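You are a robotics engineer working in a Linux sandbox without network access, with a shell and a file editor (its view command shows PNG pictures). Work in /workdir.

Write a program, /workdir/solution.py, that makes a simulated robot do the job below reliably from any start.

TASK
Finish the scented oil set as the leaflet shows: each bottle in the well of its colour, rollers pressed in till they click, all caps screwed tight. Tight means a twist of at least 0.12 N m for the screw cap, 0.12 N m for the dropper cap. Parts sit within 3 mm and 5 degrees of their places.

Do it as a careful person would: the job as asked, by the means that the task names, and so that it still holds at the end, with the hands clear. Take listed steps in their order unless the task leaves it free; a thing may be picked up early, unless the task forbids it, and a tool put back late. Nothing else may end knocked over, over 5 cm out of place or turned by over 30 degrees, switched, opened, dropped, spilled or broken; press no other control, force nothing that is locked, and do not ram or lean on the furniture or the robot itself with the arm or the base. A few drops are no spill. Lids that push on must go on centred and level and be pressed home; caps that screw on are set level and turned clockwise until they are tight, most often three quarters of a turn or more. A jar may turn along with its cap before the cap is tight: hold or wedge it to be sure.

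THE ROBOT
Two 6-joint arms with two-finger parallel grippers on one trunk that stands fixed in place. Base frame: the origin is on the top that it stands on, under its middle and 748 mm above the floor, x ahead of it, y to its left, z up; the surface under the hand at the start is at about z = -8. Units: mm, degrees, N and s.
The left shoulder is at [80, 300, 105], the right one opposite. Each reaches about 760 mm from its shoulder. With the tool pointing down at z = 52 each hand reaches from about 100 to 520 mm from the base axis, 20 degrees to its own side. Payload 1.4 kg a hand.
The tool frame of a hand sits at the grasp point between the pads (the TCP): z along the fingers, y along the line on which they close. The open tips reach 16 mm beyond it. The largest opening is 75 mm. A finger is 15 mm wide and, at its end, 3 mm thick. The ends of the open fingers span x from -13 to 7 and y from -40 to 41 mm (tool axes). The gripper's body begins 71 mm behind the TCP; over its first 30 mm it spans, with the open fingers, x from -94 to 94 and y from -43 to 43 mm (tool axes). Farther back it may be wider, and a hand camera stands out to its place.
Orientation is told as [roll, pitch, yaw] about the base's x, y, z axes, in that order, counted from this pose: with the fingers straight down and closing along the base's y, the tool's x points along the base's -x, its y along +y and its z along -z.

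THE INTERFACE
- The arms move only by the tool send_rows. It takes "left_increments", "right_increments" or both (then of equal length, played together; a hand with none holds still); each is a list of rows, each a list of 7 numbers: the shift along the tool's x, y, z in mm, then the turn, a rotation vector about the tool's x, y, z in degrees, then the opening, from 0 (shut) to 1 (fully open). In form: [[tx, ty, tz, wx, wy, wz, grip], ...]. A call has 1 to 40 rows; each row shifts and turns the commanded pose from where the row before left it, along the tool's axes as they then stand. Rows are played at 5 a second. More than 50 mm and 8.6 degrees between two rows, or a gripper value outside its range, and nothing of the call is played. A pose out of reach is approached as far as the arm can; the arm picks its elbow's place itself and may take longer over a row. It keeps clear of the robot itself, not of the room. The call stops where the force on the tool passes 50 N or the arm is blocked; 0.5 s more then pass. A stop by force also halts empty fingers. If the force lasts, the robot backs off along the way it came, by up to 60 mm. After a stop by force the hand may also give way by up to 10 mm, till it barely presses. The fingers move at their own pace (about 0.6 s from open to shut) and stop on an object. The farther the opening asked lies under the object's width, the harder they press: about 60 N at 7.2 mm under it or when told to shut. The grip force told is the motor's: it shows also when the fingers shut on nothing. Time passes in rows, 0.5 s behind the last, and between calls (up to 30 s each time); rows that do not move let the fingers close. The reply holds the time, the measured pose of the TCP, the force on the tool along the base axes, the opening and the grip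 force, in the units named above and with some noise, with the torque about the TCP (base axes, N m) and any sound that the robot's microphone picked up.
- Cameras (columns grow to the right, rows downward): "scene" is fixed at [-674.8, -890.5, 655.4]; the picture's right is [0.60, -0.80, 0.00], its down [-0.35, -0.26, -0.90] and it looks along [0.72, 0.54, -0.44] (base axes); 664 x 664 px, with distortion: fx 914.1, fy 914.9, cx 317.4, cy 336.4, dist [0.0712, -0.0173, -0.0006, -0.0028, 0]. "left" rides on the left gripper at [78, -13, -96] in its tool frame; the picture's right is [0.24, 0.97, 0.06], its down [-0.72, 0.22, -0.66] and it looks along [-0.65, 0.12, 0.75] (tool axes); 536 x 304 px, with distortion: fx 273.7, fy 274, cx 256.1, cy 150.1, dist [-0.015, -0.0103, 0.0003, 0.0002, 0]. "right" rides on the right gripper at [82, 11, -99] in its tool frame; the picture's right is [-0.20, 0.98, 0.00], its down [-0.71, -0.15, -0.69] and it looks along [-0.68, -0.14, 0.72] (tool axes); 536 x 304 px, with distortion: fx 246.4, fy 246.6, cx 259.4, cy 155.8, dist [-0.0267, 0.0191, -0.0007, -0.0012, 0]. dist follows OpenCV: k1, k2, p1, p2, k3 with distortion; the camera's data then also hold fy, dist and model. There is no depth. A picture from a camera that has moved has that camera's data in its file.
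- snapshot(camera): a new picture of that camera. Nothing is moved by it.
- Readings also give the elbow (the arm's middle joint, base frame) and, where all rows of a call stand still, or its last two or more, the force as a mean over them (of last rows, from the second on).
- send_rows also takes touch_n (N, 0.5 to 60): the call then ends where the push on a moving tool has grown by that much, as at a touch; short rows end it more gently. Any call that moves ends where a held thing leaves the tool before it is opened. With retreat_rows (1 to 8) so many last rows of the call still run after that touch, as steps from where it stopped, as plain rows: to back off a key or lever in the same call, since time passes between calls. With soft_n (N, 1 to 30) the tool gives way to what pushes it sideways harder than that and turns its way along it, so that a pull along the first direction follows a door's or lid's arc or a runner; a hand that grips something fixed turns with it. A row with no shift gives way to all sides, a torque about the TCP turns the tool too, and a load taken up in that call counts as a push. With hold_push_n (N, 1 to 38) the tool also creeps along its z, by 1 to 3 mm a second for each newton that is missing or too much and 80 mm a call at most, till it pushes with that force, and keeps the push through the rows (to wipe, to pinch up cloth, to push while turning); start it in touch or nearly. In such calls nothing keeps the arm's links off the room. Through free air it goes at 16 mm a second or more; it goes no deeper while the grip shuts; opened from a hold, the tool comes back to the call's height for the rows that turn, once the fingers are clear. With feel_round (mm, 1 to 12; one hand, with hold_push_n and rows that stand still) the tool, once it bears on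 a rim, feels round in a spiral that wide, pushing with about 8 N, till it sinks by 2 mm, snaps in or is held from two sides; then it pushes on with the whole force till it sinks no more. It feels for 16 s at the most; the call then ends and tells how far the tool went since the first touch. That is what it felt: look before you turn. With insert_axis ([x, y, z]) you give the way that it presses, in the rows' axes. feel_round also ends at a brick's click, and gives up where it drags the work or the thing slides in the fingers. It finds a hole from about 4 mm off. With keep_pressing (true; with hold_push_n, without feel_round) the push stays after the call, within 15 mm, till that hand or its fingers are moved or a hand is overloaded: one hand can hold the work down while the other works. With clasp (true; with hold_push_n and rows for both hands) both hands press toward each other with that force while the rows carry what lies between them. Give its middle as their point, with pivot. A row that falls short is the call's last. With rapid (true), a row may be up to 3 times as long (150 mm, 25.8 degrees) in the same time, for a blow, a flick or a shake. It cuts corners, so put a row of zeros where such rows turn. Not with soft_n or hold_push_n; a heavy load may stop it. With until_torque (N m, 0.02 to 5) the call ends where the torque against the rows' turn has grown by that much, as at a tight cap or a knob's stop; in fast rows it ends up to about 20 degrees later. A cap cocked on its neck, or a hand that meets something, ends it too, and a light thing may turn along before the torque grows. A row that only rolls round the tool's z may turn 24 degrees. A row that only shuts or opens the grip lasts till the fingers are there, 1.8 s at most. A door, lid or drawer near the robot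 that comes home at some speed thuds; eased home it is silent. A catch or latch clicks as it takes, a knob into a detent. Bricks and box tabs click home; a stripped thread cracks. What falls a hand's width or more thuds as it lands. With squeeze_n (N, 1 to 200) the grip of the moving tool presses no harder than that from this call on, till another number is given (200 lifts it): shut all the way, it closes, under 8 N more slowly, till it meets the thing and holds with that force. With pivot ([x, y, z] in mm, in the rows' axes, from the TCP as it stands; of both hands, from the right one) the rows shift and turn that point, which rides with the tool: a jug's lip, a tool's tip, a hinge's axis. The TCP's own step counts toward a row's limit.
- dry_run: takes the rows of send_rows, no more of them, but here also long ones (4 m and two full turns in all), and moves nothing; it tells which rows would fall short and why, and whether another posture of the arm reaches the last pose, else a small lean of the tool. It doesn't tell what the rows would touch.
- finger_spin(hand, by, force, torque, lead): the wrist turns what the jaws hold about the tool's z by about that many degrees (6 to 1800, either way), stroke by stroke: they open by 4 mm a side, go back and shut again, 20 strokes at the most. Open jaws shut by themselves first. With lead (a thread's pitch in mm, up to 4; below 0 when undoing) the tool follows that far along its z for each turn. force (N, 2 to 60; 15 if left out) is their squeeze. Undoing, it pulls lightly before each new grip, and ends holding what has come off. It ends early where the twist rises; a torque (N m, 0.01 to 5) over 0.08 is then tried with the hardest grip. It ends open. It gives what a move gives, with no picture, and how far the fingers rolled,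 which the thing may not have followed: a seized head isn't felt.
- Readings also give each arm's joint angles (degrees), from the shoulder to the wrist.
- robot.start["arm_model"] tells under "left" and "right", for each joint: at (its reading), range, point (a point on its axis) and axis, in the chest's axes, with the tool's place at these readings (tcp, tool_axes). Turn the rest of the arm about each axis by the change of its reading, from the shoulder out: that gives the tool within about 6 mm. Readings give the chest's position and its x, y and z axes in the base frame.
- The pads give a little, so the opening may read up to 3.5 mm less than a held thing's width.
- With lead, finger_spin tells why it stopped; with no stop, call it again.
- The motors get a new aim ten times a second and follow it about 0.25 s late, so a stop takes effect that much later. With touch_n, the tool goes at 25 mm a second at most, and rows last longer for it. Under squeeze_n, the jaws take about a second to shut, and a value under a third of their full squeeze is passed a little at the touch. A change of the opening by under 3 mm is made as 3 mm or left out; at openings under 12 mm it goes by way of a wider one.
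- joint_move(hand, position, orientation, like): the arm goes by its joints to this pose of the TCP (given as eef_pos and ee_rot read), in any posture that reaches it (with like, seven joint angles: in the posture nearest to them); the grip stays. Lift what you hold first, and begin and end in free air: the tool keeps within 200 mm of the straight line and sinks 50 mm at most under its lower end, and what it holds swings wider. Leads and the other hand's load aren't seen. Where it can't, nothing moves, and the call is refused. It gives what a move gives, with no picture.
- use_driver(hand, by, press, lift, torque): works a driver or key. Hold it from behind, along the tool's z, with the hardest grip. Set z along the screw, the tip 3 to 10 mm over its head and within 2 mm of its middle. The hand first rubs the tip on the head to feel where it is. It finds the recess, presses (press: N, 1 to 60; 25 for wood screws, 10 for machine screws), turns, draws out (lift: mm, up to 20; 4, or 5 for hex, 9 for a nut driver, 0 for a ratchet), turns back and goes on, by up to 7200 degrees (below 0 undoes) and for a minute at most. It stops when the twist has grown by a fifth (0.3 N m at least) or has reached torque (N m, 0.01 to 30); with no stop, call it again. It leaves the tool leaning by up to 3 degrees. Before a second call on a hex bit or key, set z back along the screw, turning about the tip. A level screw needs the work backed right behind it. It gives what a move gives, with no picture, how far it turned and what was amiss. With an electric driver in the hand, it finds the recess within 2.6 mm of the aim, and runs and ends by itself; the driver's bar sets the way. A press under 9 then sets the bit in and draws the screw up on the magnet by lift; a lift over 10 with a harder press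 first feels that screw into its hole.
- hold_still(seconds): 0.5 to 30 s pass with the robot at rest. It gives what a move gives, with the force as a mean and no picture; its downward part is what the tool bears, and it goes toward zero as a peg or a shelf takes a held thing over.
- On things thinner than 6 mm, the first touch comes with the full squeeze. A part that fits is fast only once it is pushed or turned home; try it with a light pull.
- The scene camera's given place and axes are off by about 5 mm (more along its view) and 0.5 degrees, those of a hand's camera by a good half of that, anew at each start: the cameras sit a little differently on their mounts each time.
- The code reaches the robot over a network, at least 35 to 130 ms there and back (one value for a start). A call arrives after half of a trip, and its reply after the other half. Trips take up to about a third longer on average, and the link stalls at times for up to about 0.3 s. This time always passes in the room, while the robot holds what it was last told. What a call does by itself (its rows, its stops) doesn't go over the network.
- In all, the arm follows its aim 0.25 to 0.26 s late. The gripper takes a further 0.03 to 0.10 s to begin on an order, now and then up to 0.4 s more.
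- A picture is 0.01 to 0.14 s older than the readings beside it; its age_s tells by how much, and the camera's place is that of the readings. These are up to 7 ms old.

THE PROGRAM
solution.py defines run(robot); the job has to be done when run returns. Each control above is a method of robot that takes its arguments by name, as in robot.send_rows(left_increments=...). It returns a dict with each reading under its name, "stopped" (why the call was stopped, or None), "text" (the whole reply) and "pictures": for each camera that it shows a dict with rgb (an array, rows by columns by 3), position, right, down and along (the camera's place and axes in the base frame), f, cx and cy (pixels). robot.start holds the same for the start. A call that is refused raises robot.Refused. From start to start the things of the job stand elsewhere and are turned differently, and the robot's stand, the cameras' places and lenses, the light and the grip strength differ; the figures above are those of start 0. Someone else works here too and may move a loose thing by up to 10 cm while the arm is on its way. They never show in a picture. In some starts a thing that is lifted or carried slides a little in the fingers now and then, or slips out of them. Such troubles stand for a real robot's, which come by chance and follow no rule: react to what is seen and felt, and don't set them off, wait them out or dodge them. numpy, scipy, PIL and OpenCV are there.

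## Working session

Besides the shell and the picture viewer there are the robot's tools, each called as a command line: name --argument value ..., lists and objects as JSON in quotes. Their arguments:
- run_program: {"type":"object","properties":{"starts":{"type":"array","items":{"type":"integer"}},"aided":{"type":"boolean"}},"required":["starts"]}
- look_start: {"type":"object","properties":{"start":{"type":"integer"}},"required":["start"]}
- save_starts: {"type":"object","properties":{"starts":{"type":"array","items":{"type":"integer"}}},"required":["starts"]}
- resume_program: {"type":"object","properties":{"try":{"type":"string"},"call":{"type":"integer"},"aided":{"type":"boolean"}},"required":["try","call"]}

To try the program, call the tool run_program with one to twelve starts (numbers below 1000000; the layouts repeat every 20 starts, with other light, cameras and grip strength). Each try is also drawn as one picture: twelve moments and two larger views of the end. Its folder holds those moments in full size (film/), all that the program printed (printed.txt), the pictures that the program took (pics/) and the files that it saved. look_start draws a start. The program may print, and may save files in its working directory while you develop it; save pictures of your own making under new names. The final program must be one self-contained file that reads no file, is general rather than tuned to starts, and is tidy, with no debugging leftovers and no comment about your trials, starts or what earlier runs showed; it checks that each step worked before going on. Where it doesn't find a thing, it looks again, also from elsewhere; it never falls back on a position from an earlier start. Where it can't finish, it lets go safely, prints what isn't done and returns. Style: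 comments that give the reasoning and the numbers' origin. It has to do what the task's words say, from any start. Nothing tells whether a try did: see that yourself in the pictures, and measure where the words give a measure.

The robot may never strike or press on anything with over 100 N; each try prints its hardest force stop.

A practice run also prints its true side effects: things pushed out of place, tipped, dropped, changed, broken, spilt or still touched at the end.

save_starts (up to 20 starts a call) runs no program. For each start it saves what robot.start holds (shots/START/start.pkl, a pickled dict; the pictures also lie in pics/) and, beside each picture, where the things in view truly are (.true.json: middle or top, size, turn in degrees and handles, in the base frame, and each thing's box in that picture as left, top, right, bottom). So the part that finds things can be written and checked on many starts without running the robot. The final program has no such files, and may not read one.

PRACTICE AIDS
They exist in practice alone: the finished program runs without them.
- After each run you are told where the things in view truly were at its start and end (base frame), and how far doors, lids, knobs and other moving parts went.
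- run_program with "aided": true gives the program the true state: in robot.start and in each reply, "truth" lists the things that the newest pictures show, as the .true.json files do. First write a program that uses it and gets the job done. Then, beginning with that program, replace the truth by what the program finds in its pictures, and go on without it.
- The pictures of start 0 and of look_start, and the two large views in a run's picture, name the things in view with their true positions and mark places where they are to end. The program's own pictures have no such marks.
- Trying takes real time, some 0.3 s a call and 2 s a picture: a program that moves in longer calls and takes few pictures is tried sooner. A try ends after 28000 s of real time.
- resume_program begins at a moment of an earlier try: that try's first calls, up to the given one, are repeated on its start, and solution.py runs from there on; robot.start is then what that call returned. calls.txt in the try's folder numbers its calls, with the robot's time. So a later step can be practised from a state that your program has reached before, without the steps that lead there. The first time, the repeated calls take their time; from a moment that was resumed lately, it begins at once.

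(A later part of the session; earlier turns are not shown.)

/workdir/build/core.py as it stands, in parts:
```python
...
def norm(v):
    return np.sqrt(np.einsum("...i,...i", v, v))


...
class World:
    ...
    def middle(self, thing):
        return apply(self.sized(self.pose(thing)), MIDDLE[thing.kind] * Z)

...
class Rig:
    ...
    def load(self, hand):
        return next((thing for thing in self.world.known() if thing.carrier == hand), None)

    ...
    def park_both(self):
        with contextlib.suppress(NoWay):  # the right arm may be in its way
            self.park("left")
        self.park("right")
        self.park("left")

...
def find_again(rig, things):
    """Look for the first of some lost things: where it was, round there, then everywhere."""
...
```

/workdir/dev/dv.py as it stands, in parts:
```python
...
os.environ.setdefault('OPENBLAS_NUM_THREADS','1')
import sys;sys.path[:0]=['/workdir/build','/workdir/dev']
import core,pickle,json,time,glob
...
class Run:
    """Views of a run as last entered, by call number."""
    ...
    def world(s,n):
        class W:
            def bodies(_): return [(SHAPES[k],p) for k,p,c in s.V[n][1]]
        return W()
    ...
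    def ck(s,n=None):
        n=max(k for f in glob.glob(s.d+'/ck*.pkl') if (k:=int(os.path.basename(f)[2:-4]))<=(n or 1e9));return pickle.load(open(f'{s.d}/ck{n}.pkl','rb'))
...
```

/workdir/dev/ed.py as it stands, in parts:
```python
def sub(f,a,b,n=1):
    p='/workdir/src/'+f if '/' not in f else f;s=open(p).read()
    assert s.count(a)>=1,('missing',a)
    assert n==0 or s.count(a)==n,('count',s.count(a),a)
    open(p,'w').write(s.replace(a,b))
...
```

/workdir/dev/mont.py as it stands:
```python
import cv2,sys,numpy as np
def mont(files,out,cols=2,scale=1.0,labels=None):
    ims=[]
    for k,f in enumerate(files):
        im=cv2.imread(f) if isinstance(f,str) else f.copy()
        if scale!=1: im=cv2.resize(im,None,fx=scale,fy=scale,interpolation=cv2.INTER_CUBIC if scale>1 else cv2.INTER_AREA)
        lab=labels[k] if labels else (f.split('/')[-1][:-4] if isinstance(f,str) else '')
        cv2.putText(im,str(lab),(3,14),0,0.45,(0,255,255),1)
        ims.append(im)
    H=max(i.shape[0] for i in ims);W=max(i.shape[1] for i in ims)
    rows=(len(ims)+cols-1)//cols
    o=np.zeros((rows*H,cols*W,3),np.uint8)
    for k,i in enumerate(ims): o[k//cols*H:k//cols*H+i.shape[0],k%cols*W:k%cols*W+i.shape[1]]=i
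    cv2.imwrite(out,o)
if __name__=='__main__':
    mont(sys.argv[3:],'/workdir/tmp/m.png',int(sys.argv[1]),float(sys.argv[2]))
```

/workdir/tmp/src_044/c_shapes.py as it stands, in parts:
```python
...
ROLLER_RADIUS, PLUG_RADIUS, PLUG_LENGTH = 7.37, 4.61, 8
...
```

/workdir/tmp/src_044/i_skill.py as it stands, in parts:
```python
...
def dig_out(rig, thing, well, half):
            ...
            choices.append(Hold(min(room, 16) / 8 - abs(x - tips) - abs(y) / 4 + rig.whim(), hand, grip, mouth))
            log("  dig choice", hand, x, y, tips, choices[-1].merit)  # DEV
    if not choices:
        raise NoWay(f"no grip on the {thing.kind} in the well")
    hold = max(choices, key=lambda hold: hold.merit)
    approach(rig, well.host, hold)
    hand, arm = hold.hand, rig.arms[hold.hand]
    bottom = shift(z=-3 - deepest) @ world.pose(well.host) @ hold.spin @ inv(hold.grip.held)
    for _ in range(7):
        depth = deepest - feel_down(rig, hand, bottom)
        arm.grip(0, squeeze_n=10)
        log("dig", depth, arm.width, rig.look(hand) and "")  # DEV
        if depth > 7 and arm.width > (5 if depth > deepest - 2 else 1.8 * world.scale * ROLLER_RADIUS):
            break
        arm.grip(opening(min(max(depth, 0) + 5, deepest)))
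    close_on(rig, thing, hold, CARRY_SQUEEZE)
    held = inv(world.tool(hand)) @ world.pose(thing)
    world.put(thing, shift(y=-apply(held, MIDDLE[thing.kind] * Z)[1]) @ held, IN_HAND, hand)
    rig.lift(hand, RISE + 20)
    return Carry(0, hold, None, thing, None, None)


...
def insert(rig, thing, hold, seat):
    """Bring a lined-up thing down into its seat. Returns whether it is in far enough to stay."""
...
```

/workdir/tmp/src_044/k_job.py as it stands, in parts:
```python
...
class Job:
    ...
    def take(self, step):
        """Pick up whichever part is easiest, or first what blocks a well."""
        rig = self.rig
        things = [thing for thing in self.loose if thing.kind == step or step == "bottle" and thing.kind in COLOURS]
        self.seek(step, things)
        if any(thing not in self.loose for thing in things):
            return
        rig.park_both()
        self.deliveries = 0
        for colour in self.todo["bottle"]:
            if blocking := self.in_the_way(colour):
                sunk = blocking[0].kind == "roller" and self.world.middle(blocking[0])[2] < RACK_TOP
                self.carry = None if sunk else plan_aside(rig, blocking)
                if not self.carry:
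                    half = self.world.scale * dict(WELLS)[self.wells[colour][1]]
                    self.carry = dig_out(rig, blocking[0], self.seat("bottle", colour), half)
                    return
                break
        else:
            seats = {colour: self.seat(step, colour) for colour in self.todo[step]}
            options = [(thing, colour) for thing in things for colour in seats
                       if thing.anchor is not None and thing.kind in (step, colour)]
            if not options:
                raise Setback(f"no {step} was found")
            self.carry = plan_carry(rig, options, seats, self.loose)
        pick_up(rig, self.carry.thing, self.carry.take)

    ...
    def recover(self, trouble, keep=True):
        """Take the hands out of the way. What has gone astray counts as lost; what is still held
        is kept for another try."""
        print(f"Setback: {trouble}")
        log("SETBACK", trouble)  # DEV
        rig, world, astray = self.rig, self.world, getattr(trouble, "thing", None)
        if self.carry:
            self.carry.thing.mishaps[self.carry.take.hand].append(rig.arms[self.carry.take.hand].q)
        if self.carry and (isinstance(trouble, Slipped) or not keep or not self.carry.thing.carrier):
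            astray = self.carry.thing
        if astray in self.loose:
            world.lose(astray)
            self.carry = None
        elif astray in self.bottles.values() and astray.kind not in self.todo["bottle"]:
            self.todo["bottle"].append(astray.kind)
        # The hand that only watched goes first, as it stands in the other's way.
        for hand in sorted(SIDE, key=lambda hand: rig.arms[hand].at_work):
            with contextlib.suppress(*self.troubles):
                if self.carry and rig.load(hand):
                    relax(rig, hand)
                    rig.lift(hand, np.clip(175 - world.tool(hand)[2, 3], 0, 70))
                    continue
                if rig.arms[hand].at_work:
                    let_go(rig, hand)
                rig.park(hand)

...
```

run_program --starts '[221,222,224,225,226,228,229,231,232,233,237,238]' --aided true

```text
start 221: the program ran to its end; ended at 2596 s after 1642 calls; force stops 0; side effects: none; picture: runs/044_start221/film.png
truly, at the start (base frame, mm): lavender oil bottle middle [395.0, 20.0, 26.0], turned -30.0 degrees; rose oil bottle middle [107.0, 36.0, 26.0], turned -64.0 degrees; mint oil bottle middle [203.0, 186.0, 26.0], turned 46.0 degrees; marigold oil bottle middle [219.0, 346.0, 28.0], turned 151.0 degrees; roller insert middle [298.0, -158.0, -1.0], turned 56.0 degrees; screw cap middle [25.0, -171.0, 3.0], turned -101.0 degrees; roller insert middle [153.0, 35.0, -1.0], turned 47.0 degrees; screw cap middle [270.0, -230.0, 3.0], turned -120.0 degrees; roller insert middle [391.0, -258.0, -1.0], turned -88.0 degrees; screw cap middle [403.0, -79.0, 3.0], turned 57.0 degrees; mint jar middle [650.0, -415.0, 62.0], turned -107.0 degrees; leaflet middle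 [581.0, -50.0, 133.0], turned -98.0 degrees; camomile jar middle [681.0, 474.0, 62.0], turned -30.0 degrees; lavender jar middle [676.0, -553.0, 54.0], turned -94.0 degrees
truly, at the end (base frame, mm): rose oil bottle middle [316.0, 44.0, 32.0], turned -5.0 degrees; mint oil bottle middle [313.0, -17.0, 32.0], turned 85.0 degrees; marigold oil bottle middle [311.0, -79.0, 34.0], turned 87.0 degrees; screw cap middle [313.0, -17.0, 71.0], turned -100.0 degrees; screw cap middle [319.0, 106.0, 71.0], turned -3.0 degrees; screw cap middle [316.0, 44.0, 71.0], turned -42.0 degrees; dropper cap middle [311.0, -79.0, 57.0], turned -79.0 degrees; mint jar middle [650.0, -415.0, 62.0], turned -107.0 degrees
{} 2812

start 222: the program ran to its end; ended at 2651 s after 1660 calls; force stops 0; side effects: none; picture: runs/044_start222/film.png
truly, at the start (base frame, mm): lavender oil bottle middle [334.0, 563.0, 26.0], turned -44.0 degrees; rose oil bottle middle [277.0, 344.0, 26.0], turned 138.0 degrees; mint oil bottle middle [286.0, 281.0, 26.0], turned -166.0 degrees; marigold oil bottle middle [415.0, 230.0, 28.0], turned -53.0 degrees; roller insert middle [121.0, -115.0, -1.0], turned -95.0 degrees; screw cap middle [283.0, 207.0, 3.0], turned 170.0 degrees; roller insert middle [456.0, 177.0, -1.0], turned 8.0 degrees; screw cap middle [138.0, 27.0, 3.0], turned -146.0 degrees; roller insert middle [214.0, 231.0, -1.0], turned 175.0 degrees; screw cap middle [432.0, -232.0, 3.0], turned -9.0 degrees; dropper cap middle [425.0, -68.0, 6.0], turned 24.0 degrees; lavender jar middle [594.0, -385.0, 58.0], turned -111.0 degrees; mint jar middle [665.0, -238.0, 65.0], turned -88.0 degrees; leaflet middle [687.0, 166.0, 136.0], turned -98.0 degrees
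truly, at the end (base frame, mm): lavender oil bottle middle [366.0, 293.0, 32.0], turned -9.0 degrees; rose oil bottle middle [360.0, 234.0, 32.0], turned 171.0 degrees; mint oil bottle middle [354.0, 174.0, 32.0], turned 171.0 degrees; marigold oil bottle middle [348.0, 115.0, 34.0], turned -8.0 degrees; screw cap middle [360.0, 234.0, 69.0], turned -90.0 degrees; screw cap middle [354.0, 174.0, 69.0], turned 56.0 degrees; screw cap middle [366.0, 293.0, 69.0], turned -20.0 degrees; dropper cap middle [348.0, 115.0, 56.0], turned 12.0 degrees; lavender jar middle [594.0, -385.0, 58.0], turned -111.0 degrees
{} 2898

start 224: the program ran to its end; ended at 2521 s after 1536 calls; force stops 0; side effects: none; picture: runs/044_start224/film.png
truly, at the start (base frame, mm): lavender oil bottle middle [437.0, 23.0, 31.0], turned 21.0 degrees; rose oil bottle middle [342.0, 124.0, 31.0], turned 13.0 degrees; mint oil bottle middle [158.0, -18.0, 31.0], turned -41.0 degrees; marigold oil bottle middle [252.0, 286.0, 33.0], turned -78.0 degrees; roller insert middle [239.0, -41.0, 4.0], turned 31.0 degrees; screw cap middle [401.0, -280.0, 8.0], turned 154.0 degrees; screw cap middle [344.0, -206.0, 8.0], turned -59.0 degrees; roller insert middle [424.0, -212.0, 4.0], turned -165.0 degrees; screw cap middle [433.0, -144.0, 8.0], turned 144.0 degrees; dropper cap middle [401.0, -470.0, 9.0], turned -157.0 degrees; leaflet middle [598.0, -114.0, 119.0], turned -103.0 degrees; mint jar middle [630.0, -487.0, 72.0], turned -48.0 degrees; camomile jar middle [693.0, 372.0, 72.0], turned -21.0 degrees; lavender jar middle [574.0, -637.0, 63.0], turned -45.0 degrees
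truly, at the end (base frame, mm): lavender oil bottle middle [302.0, 35.0, 37.0], turned 85.0 degrees; rose oil bottle middle [300.0, -26.0, 37.0], turned 86.0 degrees; mint oil bottle middle [298.0, -87.0, 37.0], turned -95.0 degrees; marigold oil bottle middle [295.0, -148.0, 39.0], turned 176.0 degrees; screw cap middle [298.0, -87.0, 75.0], turned -66.0 degrees; screw cap middle [300.0, -26.0, 75.0], turned -33.0 degrees; screw cap middle [302.0, 35.0, 75.0], turned -161.0 degrees; dropper cap middle [295.0, -148.0, 62.0], turned -40.0 degrees; lavender jar middle [574.0, -637.0, 63.0], turned -45.0 degrees; mint jar middle [630.0, -487.0, 72.0], turned -48.0 degrees
{} 2784

start 225: the program ran to its end; ended at 2759 s after 1790 calls; force stops 0; side effects: none; picture: runs/044_start225/film.png
truly, at the start (base frame, mm): lavender oil bottle middle [82.0, 125.0, 29.0], turned 166.0 degrees; rose oil bottle middle [167.0, 189.0, 29.0], turned -163.0 degrees; mint oil bottle middle [166.0, 32.0, 29.0], turned -67.0 degrees; marigold oil bottle middle [299.0, 151.0, 31.0], turned 115.0 degrees; roller insert middle [147.0, -155.0, 2.0], turned 68.0 degrees; screw cap middle [149.0, -207.0, 6.0], turned -37.0 degrees; roller insert middle [92.0, -447.0, 2.0], turned -30.0 degrees; screw cap middle [204.0, -377.0, 6.0], turned -100.0 degrees; roller insert middle [138.0, -87.0, 2.0], turned -105.0 degrees; screw cap middle [372.0, -311.0, 6.0], turned -54.0 degrees; dropper cap middle [328.0, -72.0, 7.0], turned 7.0 degrees; camomile jar middle [568.0, 393.0, 71.0], turned -110.0 degrees; leaflet middle [554.0, -126.0, 127.0], turned -99.0 degrees; mint jar middle [606.0, -473.0, 71.0], turned -70.0 degrees; lavender jar middle [544.0, -624.0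, 60.0], turned -46.0 degrees
truly, at the end (base frame, mm): lavender oil bottle middle [239.0, 8.0, 35.0], turned 177.0 degrees; rose oil bottle middle [238.0, -53.0, 35.0], turned -4.0 degrees; mint oil bottle middle [236.0, -115.0, 35.0], turned -94.0 degrees; marigold oil bottle middle [235.0, -176.0, 37.0], turned 87.0 degrees; screw cap middle [238.0, -53.0, 73.0], turned 65.0 degrees; screw cap middle [239.0, 8.0, 73.0], turned -162.0 degrees; screw cap middle [236.0, -115.0, 73.0], turned 111.0 degrees; dropper cap middle [235.0, -176.0, 60.0], turned 135.0 degrees; camomile jar middle [568.0, 393.0, 71.0], turned -110.0 degrees; lavender jar middle [544.0, -624.0, 60.0], turned -46.0 degrees; mint jar middle [606.0, -473.0, 71.0], turned -70.0 degrees
{} 2960

start 226: the program ran to its end; ended at 1448 s after 973 calls; force stops 0; side effects: scent rose is still touched; picture: runs/044_start226/film.png
truly, at the start (base frame, mm): lavender oil bottle middle [232.0, 99.0, 27.0], turned 80.0 degrees; rose oil bottle middle [109.0, -16.0, 27.0], turned 26.0 degrees; mint oil bottle middle [101.0, 120.0, 27.0], turned -153.0 degrees; marigold oil bottle middle [356.0, -22.0, 29.0], turned -154.0 degrees; roller insert middle [282.0, -108.0, 10.0], turned 52.0 degrees; screw cap middle [186.0, -136.0, 5.0], turned 110.0 degrees; roller insert middle [230.0, -399.0, 0.0], turned -70.0 degrees; screw cap middle [229.0, -317.0, 5.0], turned -154.0 degrees; roller insert middle [328.0, -203.0, 0.0], turned -51.0 degrees; screw cap middle [335.0, -138.0, 5.0], turned -34.0 degrees; dropper cap middle [220.0, -185.0, 6.0], turned -99.0 degrees; leaflet middle [547.0, -174.0, 133.0], turned -89.0 degrees; camomile jar middle [656.0, 333.0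, 70.0], turned -38.0 degrees; mint jar middle [618.0, -542.0, 70.0], turned -126.0 degrees
truly, at the end (base frame, mm): lavender oil bottle middle [292.0, -43.0, 33.0], turned 84.0 degrees; rose oil bottle middle [292.0, -102.0, 118.0], turned 175.0 degrees; mint oil bottle middle [281.0, -164.0, 33.0], turned 174.0 degrees; marigold oil bottle middle [277.0, -225.0, 35.0], turned -95.0 degrees; roller insert middle [282.0, -102.0, 6.0], turned 1.0 degrees; screw cap middle [186.0, -136.0, 5.0], turned 110.0 degrees; roller insert middle [230.0, -399.0, 0.0], turned -70.0 degrees; screw cap middle [229.0, -317.0, 5.0], turned -154.0 degrees; roller insert middle [328.0, -203.0, 0.0], turned -51.0 degrees; screw cap middle [335.0, -138.0, 5.0], turned -34.0 degrees; dropper cap middle [220.0, -185.0, 6.0], turned -99.0 degrees; leaflet middle [547.0, -174.0, 133.0], turned -89.0 degrees
cut
{'bottle': ['rose'], 'roller': ['lavender', 'rose', 'mint'], 'cap': ['lavender', 'rose', 'mint'], 'dropper': ['marigold']} 1887

start 228: the program ran to its end; ended at 2428 s after 1520 calls; force stops 0; side effects: none; picture: runs/044_start228/film.png
truly, at the start (base frame, mm): lavender oil bottle middle [345.0, 114.0, 31.0], turned 124.0 degrees; rose oil bottle middle [223.0, 205.0, 31.0], turned 55.0 degrees; mint oil bottle middle [219.0, -15.0, 31.0], turned -128.0 degrees; marigold oil bottle middle [340.0, 265.0, 33.0], turned 150.0 degrees; roller insert middle [354.0, 182.0, 6.0], turned -43.0 degrees; screw cap middle [518.0, -331.0, 10.0], turned -165.0 degrees; roller insert middle [388.0, -46.0, 6.0], turned -54.0 degrees; screw cap middle [431.0, -168.0, 10.0], turned -44.0 degrees; roller insert middle [401.0, -82.0, 6.0], turned -62.0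 degrees; screw cap middle [479.0, -286.0, 10.0], turned 71.0 degrees; dropper cap middle [233.0, -318.0, 11.0], turned 120.0 degrees; leaflet middle [582.0, 49.0, 140.0], turned -80.0 degrees; camomile jar middle [525.0, 570.0, 73.0], turned -6.0 degrees; mint jar middle [716.0, -278.0, 73.0], turned -98.0 degrees; lavender jar middle [711.0, -460.0, 69.0], turned -13.0 degrees
truly, at the end (base frame, mm): lavender oil bottle middle [272.0, 97.0, 37.0], turned -170.0 degrees; rose oil bottle middle [284.0, 42.0, 37.0], turned 100.0 degrees; mint oil bottle middle [296.0, -13.0, 37.0], turned -170.0 degrees; marigold oil bottle middle [308.0, -68.0, 39.0], turned 100.0 degrees; screw cap middle [284.0, 42.0, 72.0], turned 159.0 degrees; screw cap middle [296.0, -13.0, 72.0], turned 167.0 degrees; screw cap middle [272.0, 97.0, 72.0], turned -124.0 degrees; dropper cap middle [308.0, -68.0, 60.0], turned -124.0 degrees
{} 2717

start 229: the program ran to its end; ended at 2369 s after 1471 calls; force stops 0; side effects: none; picture: runs/044_start229/film.png
truly, at the start (base frame, mm): lavender oil bottle middle [489.0, 178.0, 35.0], turned -43.0 degrees; rose oil bottle middle [351.0, 298.0, 35.0], turned -166.0 degrees; mint oil bottle middle [474.0, 133.0, 35.0], turned 86.0 degrees; marigold oil bottle middle [621.0, 331.0, 38.0], turned -131.0 degrees; roller insert middle [358.0, -88.0, 8.0], turned -31.0 degrees; screw cap middle [397.0, 3.0, 12.0], turned -20.0 degrees; roller insert middle [182.0, 20.0, 8.0], turned -58.0 degrees; screw cap middle [255.0, 101.0, 12.0], turned -122.0 degrees; roller insert middle [400.0, 82.0, 8.0], turned -58.0 degrees; screw cap middle [124.0, -75.0, 12.0], turned -4.0 degrees; dropper cap middle [387.0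, -293.0, 13.0], turned -128.0 degrees; mint jar middle [604.0, -403.0, 76.0], turned -153.0 degrees; lavender jar middle [620.0, -561.0, 67.0], turned -138.0 degrees; leaflet middle [655.0, -22.0, 141.0], turned -95.0 degrees
truly, at the end (base frame, mm): lavender oil bottle middle [369.0, 152.0, 42.0], turned -12.0 degrees; rose oil bottle middle [359.0, 90.0, 42.0], turned 167.0 degrees; mint oil bottle middle [348.0, 27.0, 42.0], turned 80.0 degrees; marigold oil bottle middle [337.0, -35.0, 44.0], turned -102.0 degrees; screw cap middle [359.0, 90.0, 81.0], turned -3.0 degrees; screw cap middle [369.0, 152.0, 81.0], turned -70.0 degrees; screw cap middle [348.0, 27.0, 81.0], turned 46.0 degrees; dropper cap middle [337.0, -35.0, 67.0], turned 48.0 degrees; mint jar middle [604.0, -403.0, 76.0], turned -153.0 degrees; lavender jar middle [620.0, -561.0, 67.0], turned -138.0 degrees
{} 2686

start 231: the program ran to its end; ended at 2283 s after 1448 calls; force stops 0; side effects: none; picture: runs/044_start231/film.png
truly, at the start (base frame, mm): lavender oil bottle middle [346.0, 248.0, 30.0], turned -150.0 degrees; mint oil bottle middle [440.0, 162.0, 30.0], turned -85.0 degrees; marigold oil bottle middle [397.0, 414.0, 32.0], turned -177.0 degrees; roller insert middle [238.0, -26.0, 4.0], turned 109.0 degrees; roller insert middle [383.0, -51.0, 4.0], turned -165.0 degrees; screw cap middle [328.0, -85.0, 8.0], turned -110.0 degrees; roller insert middle [375.0, -142.0, 4.0], turned -119.0 degrees; screw cap middle [452.0, -21.0, 8.0], turned -170.0 degrees; dropper cap middle [185.0, 45.0, 9.0], turned 175.0 degrees; leaflet middle [642.0, 191.0, 133.0], turned -79.0 degrees; lavender jar middle [723.0, -386.0, 64.0], turned -15.0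 degrees; camomile jar middle [562.0, 633.0, 66.0], turned -51.0 degrees; mint jar middle [779.0, -274.0, 66.0], turned -49.0 degrees
truly, at the end (base frame, mm): lavender oil bottle middle [313.0, 183.0, 36.0], turned -85.0 degrees; rose oil bottle middle [321.0, 125.0, 36.0], turned -84.0 degrees; mint oil bottle middle [329.0, 67.0, 36.0], turned -85.0 degrees; marigold oil bottle middle [338.0, 9.0, 38.0], turned 96.0 degrees; screw cap middle [329.0, 67.0, 73.0], turned -79.0 degrees; screw cap middle [313.0, 183.0, 73.0], turned 14.0 degrees; screw cap middle [321.0, 125.0, 73.0], turned -111.0 degrees; dropper cap middle [338.0, 9.0, 60.0], turned -54.0 degrees; camomile jar middle [562.0, 633.0, 66.0], turned -51.0 degrees
{} 2676

start 232: the program ran to its end; ended at 2906 s after 1742 calls; force stops 0; side effects: none; picture: runs/044_start232/film.png
truly, at the start (base frame, mm): lavender oil bottle middle [429.0, 569.0, 31.0], turned -168.0 degrees; rose oil bottle middle [366.0, 604.0, 31.0], turned -21.0 degrees; mint oil bottle middle [428.0, 250.0, 31.0], turned 161.0 degrees; marigold oil bottle middle [331.0, 443.0, 33.0], turned 168.0 degrees; roller insert middle [80.0, -21.0, 3.0], turned 115.0 degrees; roller insert middle [382.0, -33.0, 3.0], turned -20.0 degrees; screw cap middle [271.0, -174.0, 7.0], turned 36.0 degrees; screw cap middle [383.0, 197.0, 7.0], turned 138.0 degrees; dropper cap middle [286.0, 85.0, 8.0], turned 128.0 degrees; lavender jar middle [638.0, -215.0, 64.0], turned -123.0 degrees; mint jar middle [619.0, -106.0, 65.0], turned -81.0 degrees
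truly, at the end (base frame, mm): marigold oil bottle middle [291.0, 203.0, 40.0], turned -179.0 degrees; screw cap middle [288.0, 267.0, 77.0], turned 65.0 degrees; dropper cap middle [291.0, 203.0, 64.0], turned 120.0 degrees; copper helmet middle [282.0, -788.0, 25.0], turned -87.0 degrees; leaflet middle [609.0, 373.0, 131.0], turned -86.0 degrees; copper column middle [397.0, -772.0, 28.0], turned -87.0 degrees
{} 3063

start 233: the program ran to its end; ended at 2340 s after 1412 calls; force stops 0; side effects: none; picture: runs/044_start233/film.png
truly, at the start (base frame, mm): lavender oil bottle middle [317.0, 72.0, 33.0], turned -40.0 degrees; rose oil bottle middle [246.0, 342.0, 33.0], turned -104.0 degrees; mint oil bottle middle [36.0, 106.0, 33.0], turned -159.0 degrees; marigold oil bottle middle [358.0, 463.0, 36.0], turned 43.0 degrees; roller insert middle [116.0, 80.0, 5.0], turned 119.0 degrees; screw cap middle [392.0, -173.0, 9.0], turned 33.0 degrees; roller insert middle [299.0, 3.0, 5.0], turned 72.0 degrees; screw cap middle [391.0, 45.0, 9.0], turned 124.0 degrees; roller insert middle [217.0, -183.0, 5.0], turned -104.0 degrees; screw cap middle [279.0, -140.0, 9.0], turned 93.0 degrees; dropper cap middle [105.0, -101.0, 10.0], turned -125.0 degrees; leaflet middle [524.0, 150.0, 138.0], turned -72.0 degrees; lavender jar middle [703.0, -386.0, 64.0], turned -13.0 degrees; mint jar middle [724.0, -228.0, 73.0], turned -109.0 degrees; camomile jar middle [465.0, 707.0, 73.0], turned -22.0 degrees
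truly, at the end (base frame, mm): rose oil bottle middle [219.0, 124.0, 40.0], turned -78.0 degrees; mint oil bottle middle [236.0, 62.0, 40.0], turned 12.0 degrees; marigold oil bottle middle [252.0, 0.0, 42.0], turned -77.0 degrees; screw cap middle [236.0, 62.0, 80.0], turned 37.0 degrees; screw cap middle [219.0, 124.0, 80.0], turned 98.0 degrees; dropper cap middle [252.0, 0.0, 66.0], turned 147.0 degrees; camomile jar middle [465.0, 707.0, 73.0], turned -22.0 degrees; leaflet middle [524.0, 150.0, 138.0], turned -72.0 degrees
{} 2655

start 237: the program ran to its end; ended at 1978 s after 1268 calls; force stops 0; side effects: none; picture: runs/044_start237/film.png
truly, at the start (base frame, mm): lavender oil bottle middle [444.0, -73.0, 26.0], turned -75.0 degrees; rose oil bottle middle [99.0, 140.0, 26.0], turned 45.0 degrees; mint oil bottle middle [193.0, -11.0, 26.0], turned 94.0 degrees; marigold oil bottle middle [124.0, 47.0, 28.0], turned -140.0 degrees; roller insert middle [398.0, -37.0, -2.0], turned 76.0 degrees; screw cap middle [201.0, 148.0, 2.0], turned 137.0 degrees; roller insert middle [137.0, -107.0, -2.0], turned 21.0 degrees; screw cap middle [285.0, -197.0, 2.0], turned -173.0 degrees; roller insert middle [321.0, -435.0, -2.0], turned 10.0 degrees; screw cap middle [389.0, -189.0, 2.0], turned 117.0 degrees; dropper cap middle [299.0, -478.0, 3.0], turned 1.0 degrees; mint jar middle [576.0, -442.0, 62.0], turned -106.0 degrees; leaflet middle [634.0, 54.0, 119.0], turned -89.0 degrees; lavender jar middle [622.0, -605.0, 51.0], turned -70.0 degrees; camomile jar middle [755.0, 491.0, 62.0], turned -94.0 degrees
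truly, at the end (base frame, mm): lavender oil bottle middle [316.0, 85.0, 33.0], turned -9.0 degrees; rose oil bottle middle [309.0, 21.0, 33.0], turned 81.0 degrees; mint oil bottle middle [302.0, -42.0, 33.0], turned 82.0 degrees; marigold oil bottle middle [295.0, -106.0, 35.0], turned 82.0 degrees; screw cap middle [302.0, -42.0, 72.0], turned -91.0 degrees; screw cap middle [309.0, 21.0, 72.0], turned -26.0 degrees; screw cap middle [316.0, 85.0, 72.0], turned -10.0 degrees; dropper cap middle [295.0, -106.0, 58.0], turned -67.0 degrees; mint jar middle [576.0, -442.0, 62.0], turned -106.0 degrees
{} 2265

start 238: the program ran to its end; ended at 2417 s after 1446 calls; force stops 0; side effects: none; picture: runs/044_start238/film.png
truly, at the start (base frame, mm): lavender oil bottle middle [375.0, 255.0, 32.0], turned -158.0 degrees; rose oil bottle middle [437.0, 406.0, 32.0], turned 129.0 degrees; mint oil bottle middle [268.0, 321.0, 32.0], turned 51.0 degrees; marigold oil bottle middle [378.0, 95.0, 34.0], turned 86.0 degrees; roller insert middle [438.0, 180.0, 3.0], turned 102.0 degrees; screw cap middle [190.0, -263.0, 7.0], turned -16.0 degrees; roller insert middle [375.0, 212.0, 3.0], turned -110.0 degrees; screw cap middle [202.0, -62.0, 7.0], turned -67.0 degrees; roller insert middle [17.0, -139.0, 3.0], turned 49.0 degrees; screw cap middle [190.0, 70.0, 7.0], turned 79.0 degrees; dropper cap middle [382.0, 18.0, 9.0], turned -36.0 degrees; mint jar middle [601.0, -281.0, 69.0], turned -117.0 degrees; leaflet middle [573.0, 123.0, 125.0], turned -98.0 degrees; lavender jar middle [598.0, -420.0, 57.0], turned -106.0 degrees
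truly, at the end (base frame, mm): lavender oil bottle middle [309.0, 248.0, 38.0], turned -102.0 degrees; rose oil bottle middle [299.0, 184.0, 38.0], turned 169.0 degrees; mint oil bottle middle [289.0, 120.0, 38.0], turned 78.0 degrees; marigold oil bottle middle [279.0, 56.0, 40.0], turned 79.0 degrees; screw cap middle [299.0, 184.0, 79.0], turned 93.0 degrees; screw cap middle [309.0, 248.0, 79.0], turned 108.0 degrees; screw cap middle [289.0, 120.0, 79.0], turned 70.0 degrees; dropper cap middle [279.0, 56.0, 65.0], turned 71.0 degrees; lavender jar middle [598.0, -420.0, 57.0], turned -106.0 degrees; mint jar middle [601.0, -281.0, 69.0], turned -117.0 degrees
{} 2678
```

```bash
cd /workdir; dev/sb 044 | cut -c1-420; dev/lg2 044_start226 0 400 'roller|plan' 120 | head -60
```

```text
044_start221 548:!roller doesn't go in taps22 h-0.2 673:rol>ros l-73 m11 h1.4 1307:cap>min l-73 m10 h1.3 h-5.5
044_start222 600:!roller isn't where 1448:!dropper doesn't go in
044_start224
044_start225 498:!roller doesn't go in taps22 taps1 h-0.6 601:!right stopped: right hand 629:!right stopped: right hand 894:!roller doesn't go in taps22 taps2 h0.1 1058:cap>lav r-58 m10 taps22 h-0.7 h-5.8
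044_start226 313:!right stopped: stopped in 335:!roller isn't where 411:!marigold has slid in fingers h-2.5 551:!rose doesn't go in taps22 580:!rose doesn't go in 685:!rose doesn't go in 750:!rose doesn't go in taps1 824:!rose doesn't go in 969:!rose doesn't go in
044_start228
044_start229 993:!cap doesn't go in taps22 h-2.1 h-6.4
044_start231 482:!roller doesn't go in taps22 h0.1
044_start232 829:!cap isn't where 1322:!cap doesn't go in taps22 h-0.2 h-6.5
044_start233 545:!left stopped: stopped in 570:!roller isn't where
044_start237
044_start238 461:!right stopped: right hand 476:!right stopped: right hand 488:!right stopped: right hand 1068:!cap isn't where 1093:cap>ros r-73 m10 h1.7 h-7.9
174 confirm roller [228. -396. 8.] [.67 .36 .97] 138 [0. -1. -1.] 107
176 confirm roller [228. -396. 8.] [.88 .46 .97] 153 [1. -0. -1.] 113
178 confirm roller [228. -396. 8.] [.76 .36 .96] 151 [1. -1. -1.] 113
178 track right roller [.37 .37 .96] 150 0 [.01 -.48 -.15 1.66 -0. -0.]
178 track right roller [.46 .47 .97] 153 1 [.05 .27 .25 -.03 0. 0.]
178 track right roller [.34 .35 .97] 140 1 [-.01 .18 .01 -.25 0. 0.]
180 confirm roller [327. -201. 8.] [.63 .5 .97] 147 [-1. -0. -1.] 130
182 confirm roller [327. -201. 8.] [.5 .29 .97] 114 [4. -2. -0.] -23
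184 confirm roller [327. -201. 8.] [.54 .41 .97] 125 [-1. 1. -1.] 124
184 track right roller [.41 .42 .97] 123 0 [.02 .09 -.1 -1.26 0. 0.]
184 track right roller [.32 .32 .96] 103 1 [.07 .05 -.02 -.67 0. 0.]
184 track right roller [.49 .5 .97] 148 2 [.01 .05 .04 .29 0. -0.]
188 confirm roller [-78. 220. 8.] [.2 0. 0.] 0 [-1. -10. -0.] 80
190 confirm roller [-78. 220. 8.] [.19 0. 0.] 0 [0. 0. -1.] -110
235 confirm roller [282. -107. 32.] [.53 .57 .88] 79 [0. 0. -13.] -150
237 confirm roller [282. -107. 32.] [.47 .5 .87] 86 [-2. -2. -18.] -108
239 confirm roller [282. -107. 32.] [.56 .58 .92] 93 [-1. -1. -13.] -176
239 track right roller [.45 .56 .66] 85 0 [-.38 .57 -.16 .63 -0. -1.52]
239 track right roller [.49 .55 .8] 73 2 [.04 -.1 -.03 -.43 -0. 1.03]
239 track right roller [.43 .47 .85] 65 8 [.06 -.02 .1 -.23 0. .55]
322 track left roller [.4 .43 .87] 53 5 [.9 4.18 .39 .38 0. -.89]
324 track left roller [.25 .3 .66] 107 0 [-0. -0. -0. -0. -0. -0.]
326 track left roller [.26 .32 .67] 107 1 [2.04 -.51 .86 .86 .01 -2.01]
335 SETBACK the roller isn't where it was
340 plan lavender [232. 100. 30.] 13.69 left lean -15 slack 11 w 24 7.69 7.52 4 lavender
391 plan marigold [356. -22. 31.] 13.22 right lean -15 slack 11 w 32 7.29 7.22 3 marigold
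```

```bash
cd /workdir && sed -n '/^def observe/,$p' src/g_survey.py
```

```text
def observe(rig, hand):
    """A new picture, with the arm's calibration brought up to date by the rack and the holder."""
    view = rig.look(hand)
    for thing in rig.world.known():
        if thing.kind in ("rack", "holder"):
            fit_rack(rig.world, thing, view, calibrated=True)
    return view


def views_round(rig, point, distances, slant=38):
    """Pictures of a point from one side after another, for as long as more are asked for.
    `slant` is the best angle of sight from the vertical."""
    world, sides = rig.world, []
    headroom = HEADROOM * (not {*COLOURS, "holder"} <= {thing.kind for thing in world.known()})
    for hand in sorted(SIDE, key=lambda hand: abs(norm(shoulder(hand) - point) - 280)):
        rig.park(OTHER[hand])
        q, eyes = rig.viewpoints(hand, point, distances, slant + np.array([-26, -10, 2, 14]))
        shown = np.mean([~hidden(spot, eyes, world.bodies(), -1) for spot in point + circle(8, 0, 6)], 0)
        while len(q):
            unlike = np.min([angle_between(eyes - point, side) for side in sides] + [70 + 0 * shown], 0)
            merits = (7 * shown + unlike / 15 - np.abs(angle_between(eyes - point, Z) - slant) / 15
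                      - norm(eyes - point) / 40 - norm(q - rig.arms[hand].q) / 200 + rig.whim(len(q)))
            if not rig.go_to_best(hand, q, np.where(unlike > 10, merits, -np.inf), headroom):
                break
            view = observe(rig, hand)
            sides.append(view.eye - point)
            yield view


def confirm(rig, thing, ground):
    """Look closely whether such a thing rests over a point, and if so, enter its pose. One picture
    may be spoilt by glare or by something in the way."""
    world, kind, views, misses = rig.world, thing.kind, [], 0
    poses, point, slant = resting_poses(world, kind, ground, 10), ground + LOOKS[kind][1] * Z, 38
    if is_hole(ground):
        point, slant = ground + 26 * Z, 14
    for view in itertools.islice(views_round(rig, point, [165, 195, 235, 290, 360], slant), 5):
        found = best_pose([view], kind, poses, world.bodies(), 13, 1.0)
        log("confirm", kind, point.round(), np.array([found.score, found.edges, found.colour]), int(found.count), (apply(found.pose, MIDDLE[kind] * Z) - point).round(), round(heading(found.pose[:3, 2])))  # DEV
        if found.score < 0.75 * FOUND:
            misses += 1 if views or found.score > 0.4 * FOUND else 2
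            if misses > 1:
                break
            continue
        views.append(view)
        if len(views) > 2 and (found := best_pose(views, kind, poses, world.bodies(), 13, 1.0)).score > FOUND:
            if ground[2] and not is_real(world, views, kind, found):
                continue
            world.put(thing, rigid(found.pose), ON_TABLE)
            for earlier in views[::-1]:
                world.enter(earlier)
                track(world, earlier, thing)
            swap_ends(world, views, thing)
            rig.catch_up()
            return True
    return False


def try_guesses(rig, things, found, most):
    """Look at some guesses for lost things of one kind. Returns whether all are found then."""
    lost, tried = [thing for thing in things if thing.anchor is None], []
    for guess in found:
        ground = ground_of(things[0].kind, guess.pose)
        in_vain = sum(norm(ground - other) < 10 for other in rig.vain[things[0].kind])
        if lost and len(tried) < most and all(norm(ground - other) > 13 for other in tried) and in_vain < 2:
            if confirm(rig, lost[-1], ground):
                tried.append(np.append(rig.world.middle(lost.pop())[:2], ground[2]))
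            else:
                tried.append(ground)
                rig.vain[things[0].kind].append(ground)
    return not lost


def find(rig, things, views, off_table=True):
    """Find the lost ones among things of one kind, from the likely places in some pictures."""
    world, kind = rig.world, things[0].kind
    count = 24 if kind == "roller" else 10  # many pale spots pass for a roller
    return (all(thing.anchor is not None for thing in things)
            or try_guesses(rig, things, guesses(world, kind, views, count), 4 + len(things))
            or off_table and try_guesses(rig, things, guesses_off_table(world, kind, views), 2 + len(things)))


def views_into_corners(rig):
    """Pictures of what the rack, the holder and the robot's feet hide in a sweep."""
    world = rig.world
    points = [apply(world.pose(thing), y * Y)
              for thing in world.known() if thing.kind in ("rack", "holder") for y in (80, -80)]
    points += [np.array([90.0, y, 0]) for y in (-130, 130)]
    return [view for point in points
            for view in itertools.islice(views_round(rig, point + 62 * Z, [210, 260, 320], 24), 3)]


def find_again(rig, things):
    """Look for the first of some lost things: where it was, round there, then everywhere."""
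    views = []
    if (place := things[0].last_seen) is not None:
        if confirm(rig, things[0], place):
            return
        views = list(itertools.islice(views_round(rig, place + 30 * Z, [310, 360], 26), 5))
        if find(rig, things[:1], views):
            return
    offset = rig.random.uniform(-10, 10)
    views += sweep(rig, "left", offset) + sweep(rig, "right", offset)
    if not find(rig, things, views, off_table=False) and not find(rig, things, views + views_into_corners(rig)):
        del rig.vain[things[0].kind][::2]  # one of these may be right after all
```

```bash
cd /workdir && dev/lg2 044_start226 239 340 '.' 120 | grep -v "track .* rack" | head -70;  dev/lg2 044_start226 500 600 'plan|SETB|rock|down' 120; python3 - <<'E'
import sys;sys.path[:0]=['/workdir/build','/workdir/dev']
from dv import *
R=Run('044_start226');last=None
for n in range(230,560):
    T=[t for t in R.R[n][2].get('truth') or [] if 'roller' in t['name'] and abs(t['centre'][1]+105)<40]
    if T and (last is None or norm(np.subtract(T[0]['centre'],last))>1): last=T[0]['centre'];print(n,last,T[0].get('tilt'),T[0].get('turn'))
for n in (339,340):
  try:
    j=R.ck(n);print([(t.anchor is not None,t.last_seen,t.anchor is not None and j.world.middle(t)) for t in j.loose if t.kind=='roller'])
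  except Exception as e: pass
E
```

```text
239 confirm roller [282. -107. 32.] [.56 .58 .92] 93 [-1. -1. -13.] -176
239 pale [1.51 1.66 1.52]
239 track right roller [.45 .56 .66] 85 0 [-.38 .57 -.16 .63 -0. -1.52]
239 track right roller [.49 .55 .8] 73 2 [.04 -.1 -.03 -.43 -0. 1.03]
239 track right roller [.43 .47 .85] 65 8 [.06 -.02 .1 -.23 0. .55]
241 dig choice right -5.21 -4.8 -5.95 .05
241 dig choice right -4.8 5.21 -5.95 -.46
257 feel 13.74 [.79 -.49] 17.9 [-2.2 -.2 5.7]
259 dig .08 .7 
266 feel 13.17 [-.83 -.52] 18.7 [-1.6 -.7 7.]
268 dig .66 .0 
275 feel 7.19 [.62 -.43] 17.4 [-1.3 -2.1 7.3]
277 dig 6.63 8.2 
282 feel 4.52 [.15 -.27] 16.2 [-1.3 -1.3 8.8]
284 dig 9.3 8.1 
290 feel 4.76 [-.95 .77] 14.8 [-1. -1.3 8.8]
292 dig 9.06 8.2 
298 feel 4.13 [-.95 .78] 14.8 [-.6 -2.5 1.1]
300 dig 9.69 8.1 
309 feel 3.47 [-.65 1.04] 14.8 [.3 -1.5 1.7]
311 dig 1.35 14.3 
313 STOP ['stopped in row 5 (right hand): the held thing left the tool; the commanded pose is now the measured one']
313 SETBACK the right arm was stopped: stopped in row 5 (right hand): the held thing left the tool; the commanded pose i
322 track left roller [.4 .43 .87] 53 5 [.9 4.18 .39 .38 0. -.89]
324 track left roller [.25 .3 .66] 107 0 [-0. -0. -0. -0. -0. -0.]
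324 again .25 [2.69 .61 0.]
326 track left roller [.26 .32 .67] 107 1 [2.04 -.51 .86 .86 .01 -2.01]
335 SETBACK the roller isn't where it was
340 plan lavender [232. 100. 30.] 13.69 left lean -15 slack 11 w 24 7.69 7.52 4 lavender
502 plan rose [109. -15. 31.] 12.53 right lean 0 slack 11 w 24 6.39 7.19 1 rose
551 SETBACK the rose doesn't go in
572 rock 13.63
575 rock 13.9
578 rock 13.61
580 SETBACK the rose doesn't go in
231 [282.0, -108.0, 10.0] 0 None
259 [282.0, -102.0, 10.0] 2 None
268 [283.0, -104.0, 6.0] 90 None
284 [282.0, -102.0, 6.0] 91 None
322 [282.0, -102.0, 8.0] 113 None
559 [282.0, -102.0, 6.0] 90 None
[(True, None, array([ 281.09, -103.4 ,   31.25])), (True, None, array([ 326.  , -201.11,    7.39])), (True, None, array([ 228.96, -396.81,    7.44]))]
[(False, array([281.42, -98.65,   0.  ]), False), (True, None, array([ 325.99, -201.1 ,    7.39])), (True, None, array([ 228.96, -396.78,    7.43]))]
```

```bash
cd /workdir && grep -n "def lose" -A12 src/d_world.py; for f in is_hole ground_of resting_poses guesses_off_table; do sed -n "/^def $f/,/^\$/p" src/*.py; done; grep -n "last_seen" src/*.py | cut -c1-140; sed -n "/^def plan_aside/,/^\$/p" src/h_plan.py
```

```text
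202:    def lose(self, thing):
203-        if thing.anchor is not None:
204-            thing.last_seen = self.middle(thing) * [1, 1, 0]
205-        thing.anchor = thing.carrier = None
206-
207-    def pin(self, thing):
208-        """Measure all else from this thing, by taking its pose as exact."""
209-        shared = self.cov[:, thing.slot]
210-        self.cov -= shared @ np.linalg.pinv(shared[thing.slot], 1e-9) @ shared.T
211-
212-    @contextlib.contextmanager
213-    def reconsidering(self):
214-        """To go over the same pictures again, now from close to the answer: the estimate is
def is_hole(ground):
    """The floors of wells and holes are the only ground between the table and 15 mm."""
    return 0 < ground[2] < 10

def ground_of(kind, pose):
    """The point of the ground over which a thing rests."""
    lowest = apply(pose, SHAPES[kind].bounds.corners)[:, 2].min()
    return np.append(apply(pose, MIDDLE[kind] * Z)[:2], lowest.round(1))

def resting_poses(world, kind, ground, step):
    """The ways in which a thing can rest over a point of the ground. In a hole it may lean anyhow."""
    if kind == "holder":
        return world.sized(shift(*ground)) @ turn("z", np.arange(-60, 61, step / 4))
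    poses = []
    for tilt in np.linspace(0, 180, 9) if is_hole(ground) else TILTS[kind]:
        period = 360 if tilt % 180 else 90 if kind in COLOURS else 1
        poses.append(set_down(kind, turn("y", tilt), np.arange(0, period, step)))
    return world.sized(shift(*ground)) @ np.concatenate(poses)

def guesses_off_table(world, kind, views):
    """The same for the few places off the table, where colour alone doesn't tell."""
    bodies, found = world.bodies(), []
    for ground in perches(world, kind):
        shown_in = best_views(views, ground + max(LOOKS[kind][1] + 6, 32 - ground[2]) * Z, bodies, 8)
        guess = best_pose(shown_in[:3], kind, resting_poses(world, kind, ground, 18), bodies, 14, 1.75)
        if guess.score > 0.7 * SEEN and is_real(world, shown_in, kind, guess):
            found.append(guess)
    return sorted(found, key=lambda guess: -guess.score)

src/d_world.py:137:        self.anchor = self.spread = self.carrier = self.last_seen = None
src/d_world.py:204:            thing.last_seen = self.middle(thing) * [1, 1, 0]
src/g_survey.py:259:    if (place := things[0].last_seen) is not None:
src/k_job.py:68:        for thing in sorted(things, key=lambda thing: thing.last_seen is None):
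src/k_job.py:69:            if thing.anchor is not None or thing.last_seen is None and any(
src/k_job.py:72:            for colour in self.todo[step] if thing.last_seen is not None else []:
src/k_job.py:73:                near = norm((seat_pose(self.world, self.seat(step, colour))[:3, 3] - thing.last_seen)[:2]) < 30
def plan_aside(rig, things):
    """A carry that takes the first of these things that can be gripped out of the way, or None."""
    for thing in things:
        if plans := plans_via_spare(rig, thing, holds_on(rig, thing), None, rig.world.pose(thing)):
            return max(plans, key=lambda plan: plan.merit)
    return None
```

```bash
cd /workdir && python3 - <<'E'
import sys;sys.path.insert(0,'dev')
from ed import *
f='src/k_job.py'
sub(f,'''            return
        rig.park_both()
        self.deliveries = 0
''','''            return
        for thing in self.loose if step == "bottle" else []:  # another missing part may lie in a well
            if thing not in things and thing.anchor is None and (thing.last_seen is not None or rig.setbacks > 2):
                find_again(rig, [thing])
        rig.park_both()
        self.deliveries = 0
''')
sub(f,'''            astray = self.carry.thing
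''','''            astray = self.carry.thing
        elif not self.carry:  # a thing that is being drawn from a well has no plan yet
            astray = astray or rig.load("left") or rig.load("right")
''')
f='src/i_skill.py'
sub(f,'''    for _ in range(7):
        depth = deepest - feel_down''','''    wide_pinches = 0  # the first may be over the thing's middle, where it slips off
    for _ in range(9):
        depth = deepest - feel_down''')
sub(f,'''        if depth > 7 and arm.width > (5 if depth > deepest - 2 else 1.8 * world.scale * ROLLER_RADIUS):
''','''        wide_pinches += depth > 7 and arm.width > 1.8 * world.scale * ROLLER_RADIUS
        if wide_pinches > 1 or depth > deepest - 2 and arm.width > 5:
''')
E
python3 tmp/qe.py '044' roller 2>&1 | cut -c1-150;python3 tmp/qe.py '044' cap 2>&1 | cut -c1-150; grep -h " dig [0-9-]" runs/03[5-9]*/log.txt runs/044*/log.txt | awk '{printf "%s/%s ", $3,$4} END{print ""}'; ls runs/044_start226/ck2*; dev/use 044_start226/ck239 'JOB roller'
```

```text
28 [-0.02  0.02 -0.54] [0.78 0.65 0.85]
44/221 517 left 58 22 SETBACK [ 0.41 -0.99 -3.42] {'tilt': 1}
44/224 689 right 66 5 down [-3.09  0.06  0.85] {'tilt': 2}
44/225 461 left 59 22 SETBACK [ 1.36  0.26 -2.45] {'tilt': 2}
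44/225 520 left 60 1 down [ 1.88 -1.31 -0.77] {'tilt': 1}
44/225 848 right 59 22 SETBACK [ 0.55  0.74 -7.37] {'tilt': 5}
44/225 931 right 60 2 down [-5.12 -2.03 -9.11] {'tilt': 11}
44/231 448 right 61 22 SETBACK [ 3.38 -0.85 -8.27] {'tilt': 6}
44/232 776 right 69 1 down [-0.25 -0.37 -0.37] {'tilt': 1}
44/233 634 left 63 2 down [-0.22 -1.04 -0.14] {'tilt': 5}
Counter({(60, True): 15, (50, True): 8, (60, False): 6, (70, True): 4, (50, False): 3, (30, True): 1})
31 [-0.18  0.02 -0.13] [0.66 0.86 0.65]
44/222 1061 left 59 1 down [-0.34  0.56  0.71] {'tilt': 2}
44/225 1087 right 56 22 down [ 1.11  0.29 -1.45] {'tilt': 2}
44/229 960 left 53 22 SETBACK [-0.21  0.65 -0.85] {'tilt': 1}
44/232 1285 left 62 22 SETBACK [0.83 0.93 1.19] {'tilt': 6}
44/232 1344 left 62 22 SETBACK [ 1.4  -0.84 -0.22] {'tilt': 5}
Counter({(60, True): 11, (50, True): 10, (70, True): 8, (50, False): 3, (40, True): 2, (60, False): 2})
3.4/8.2 8.08/14.2 4.55/0.0 9.13/0.0 14.87/0.3 15.17/8.6 7.61/8.8 13.18/19.2 3.11/8.5 7.45/14.3 4.91/14.0 12.85/16.3 5.12/15.2 10.67/16.4 5.69/15.5 13.91/16.1 0.08/0.7 0.66/0.0 6.63/8.2 9.3/8.1 9.06/8.2 9.69/8.1 10.35/14.3 5.79/15.7 15.06/15.7 
runs/044_start226/ck239.pkl
```

resume_program --try "044_start226" --call 239 --aided true

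```text
start 226: the program ran to its end; ended at 866 s after 285 calls; force stops 0; side effects: none; picture: runs/045_start226/film.png
truly, at the start (base frame, mm): lavender oil bottle middle [232.0, 99.0, 27.0], turned 80.0 degrees; rose oil bottle middle [109.0, -16.0, 27.0], turned 26.0 degrees; mint oil bottle middle [101.0, 120.0, 27.0], turned -153.0 degrees; marigold oil bottle middle [356.0, -22.0, 29.0], turned -154.0 degrees; roller insert middle [282.0, -108.0, 10.0], turned 52.0 degrees; screw cap middle [186.0, -136.0, 5.0], turned 110.0 degrees; roller insert middle [230.0, -399.0, 0.0], turned -70.0 degrees; screw cap middle [229.0, -317.0, 5.0], turned -154.0 degrees; roller insert middle [328.0, -203.0, 0.0], turned -51.0 degrees; screw cap middle [335.0, -138.0, 5.0], turned -34.0 degrees; dropper cap middle [220.0, -185.0, 6.0], turned -99.0 degrees; leaflet middle [547.0, -174.0, 133.0], turned -89.0 degrees; camomile jar middle [656.0, 333.0, 70.0], turned -38.0 degrees; mint jar middle [618.0, -542.0, 70.0], turned -126.0 degrees
truly, at the end (base frame, mm): lavender oil bottle middle [292.0, -43.0, 33.0], turned 85.0 degrees; rose oil bottle middle [287.0, -104.0, 33.0], turned 85.0 degrees; mint oil bottle middle [281.0, -164.0, 33.0], turned 175.0 degrees; marigold oil bottle middle [277.0, -225.0, 35.0], turned 175.0 degrees; roller insert middle [378.0, 96.0, 2.0], turned -33.0 degrees; screw cap middle [186.0, -136.0, 5.0], turned 110.0 degrees; roller insert middle [230.0, -399.0, 0.0], turned -70.0 degrees; screw cap middle [229.0, -317.0, 5.0], turned -154.0 degrees; roller insert middle [328.0, -203.0, 0.0], turned -51.0 degrees; screw cap middle [335.0, -138.0, 5.0], turned -34.0 degrees; dropper cap middle [220.0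, -185.0, 6.0], turned -99.0 degrees; leaflet middle [547.0, -174.0, 133.0], turned -89.0 degrees; mint jar middle [618.0, -542.0, 70.0], turned -126.0 degrees
cut
{'roller': ['lavender', 'rose', 'mint'], 'cap': ['lavender', 'rose', 'mint'], 'dropper': ['marigold']} 327
```

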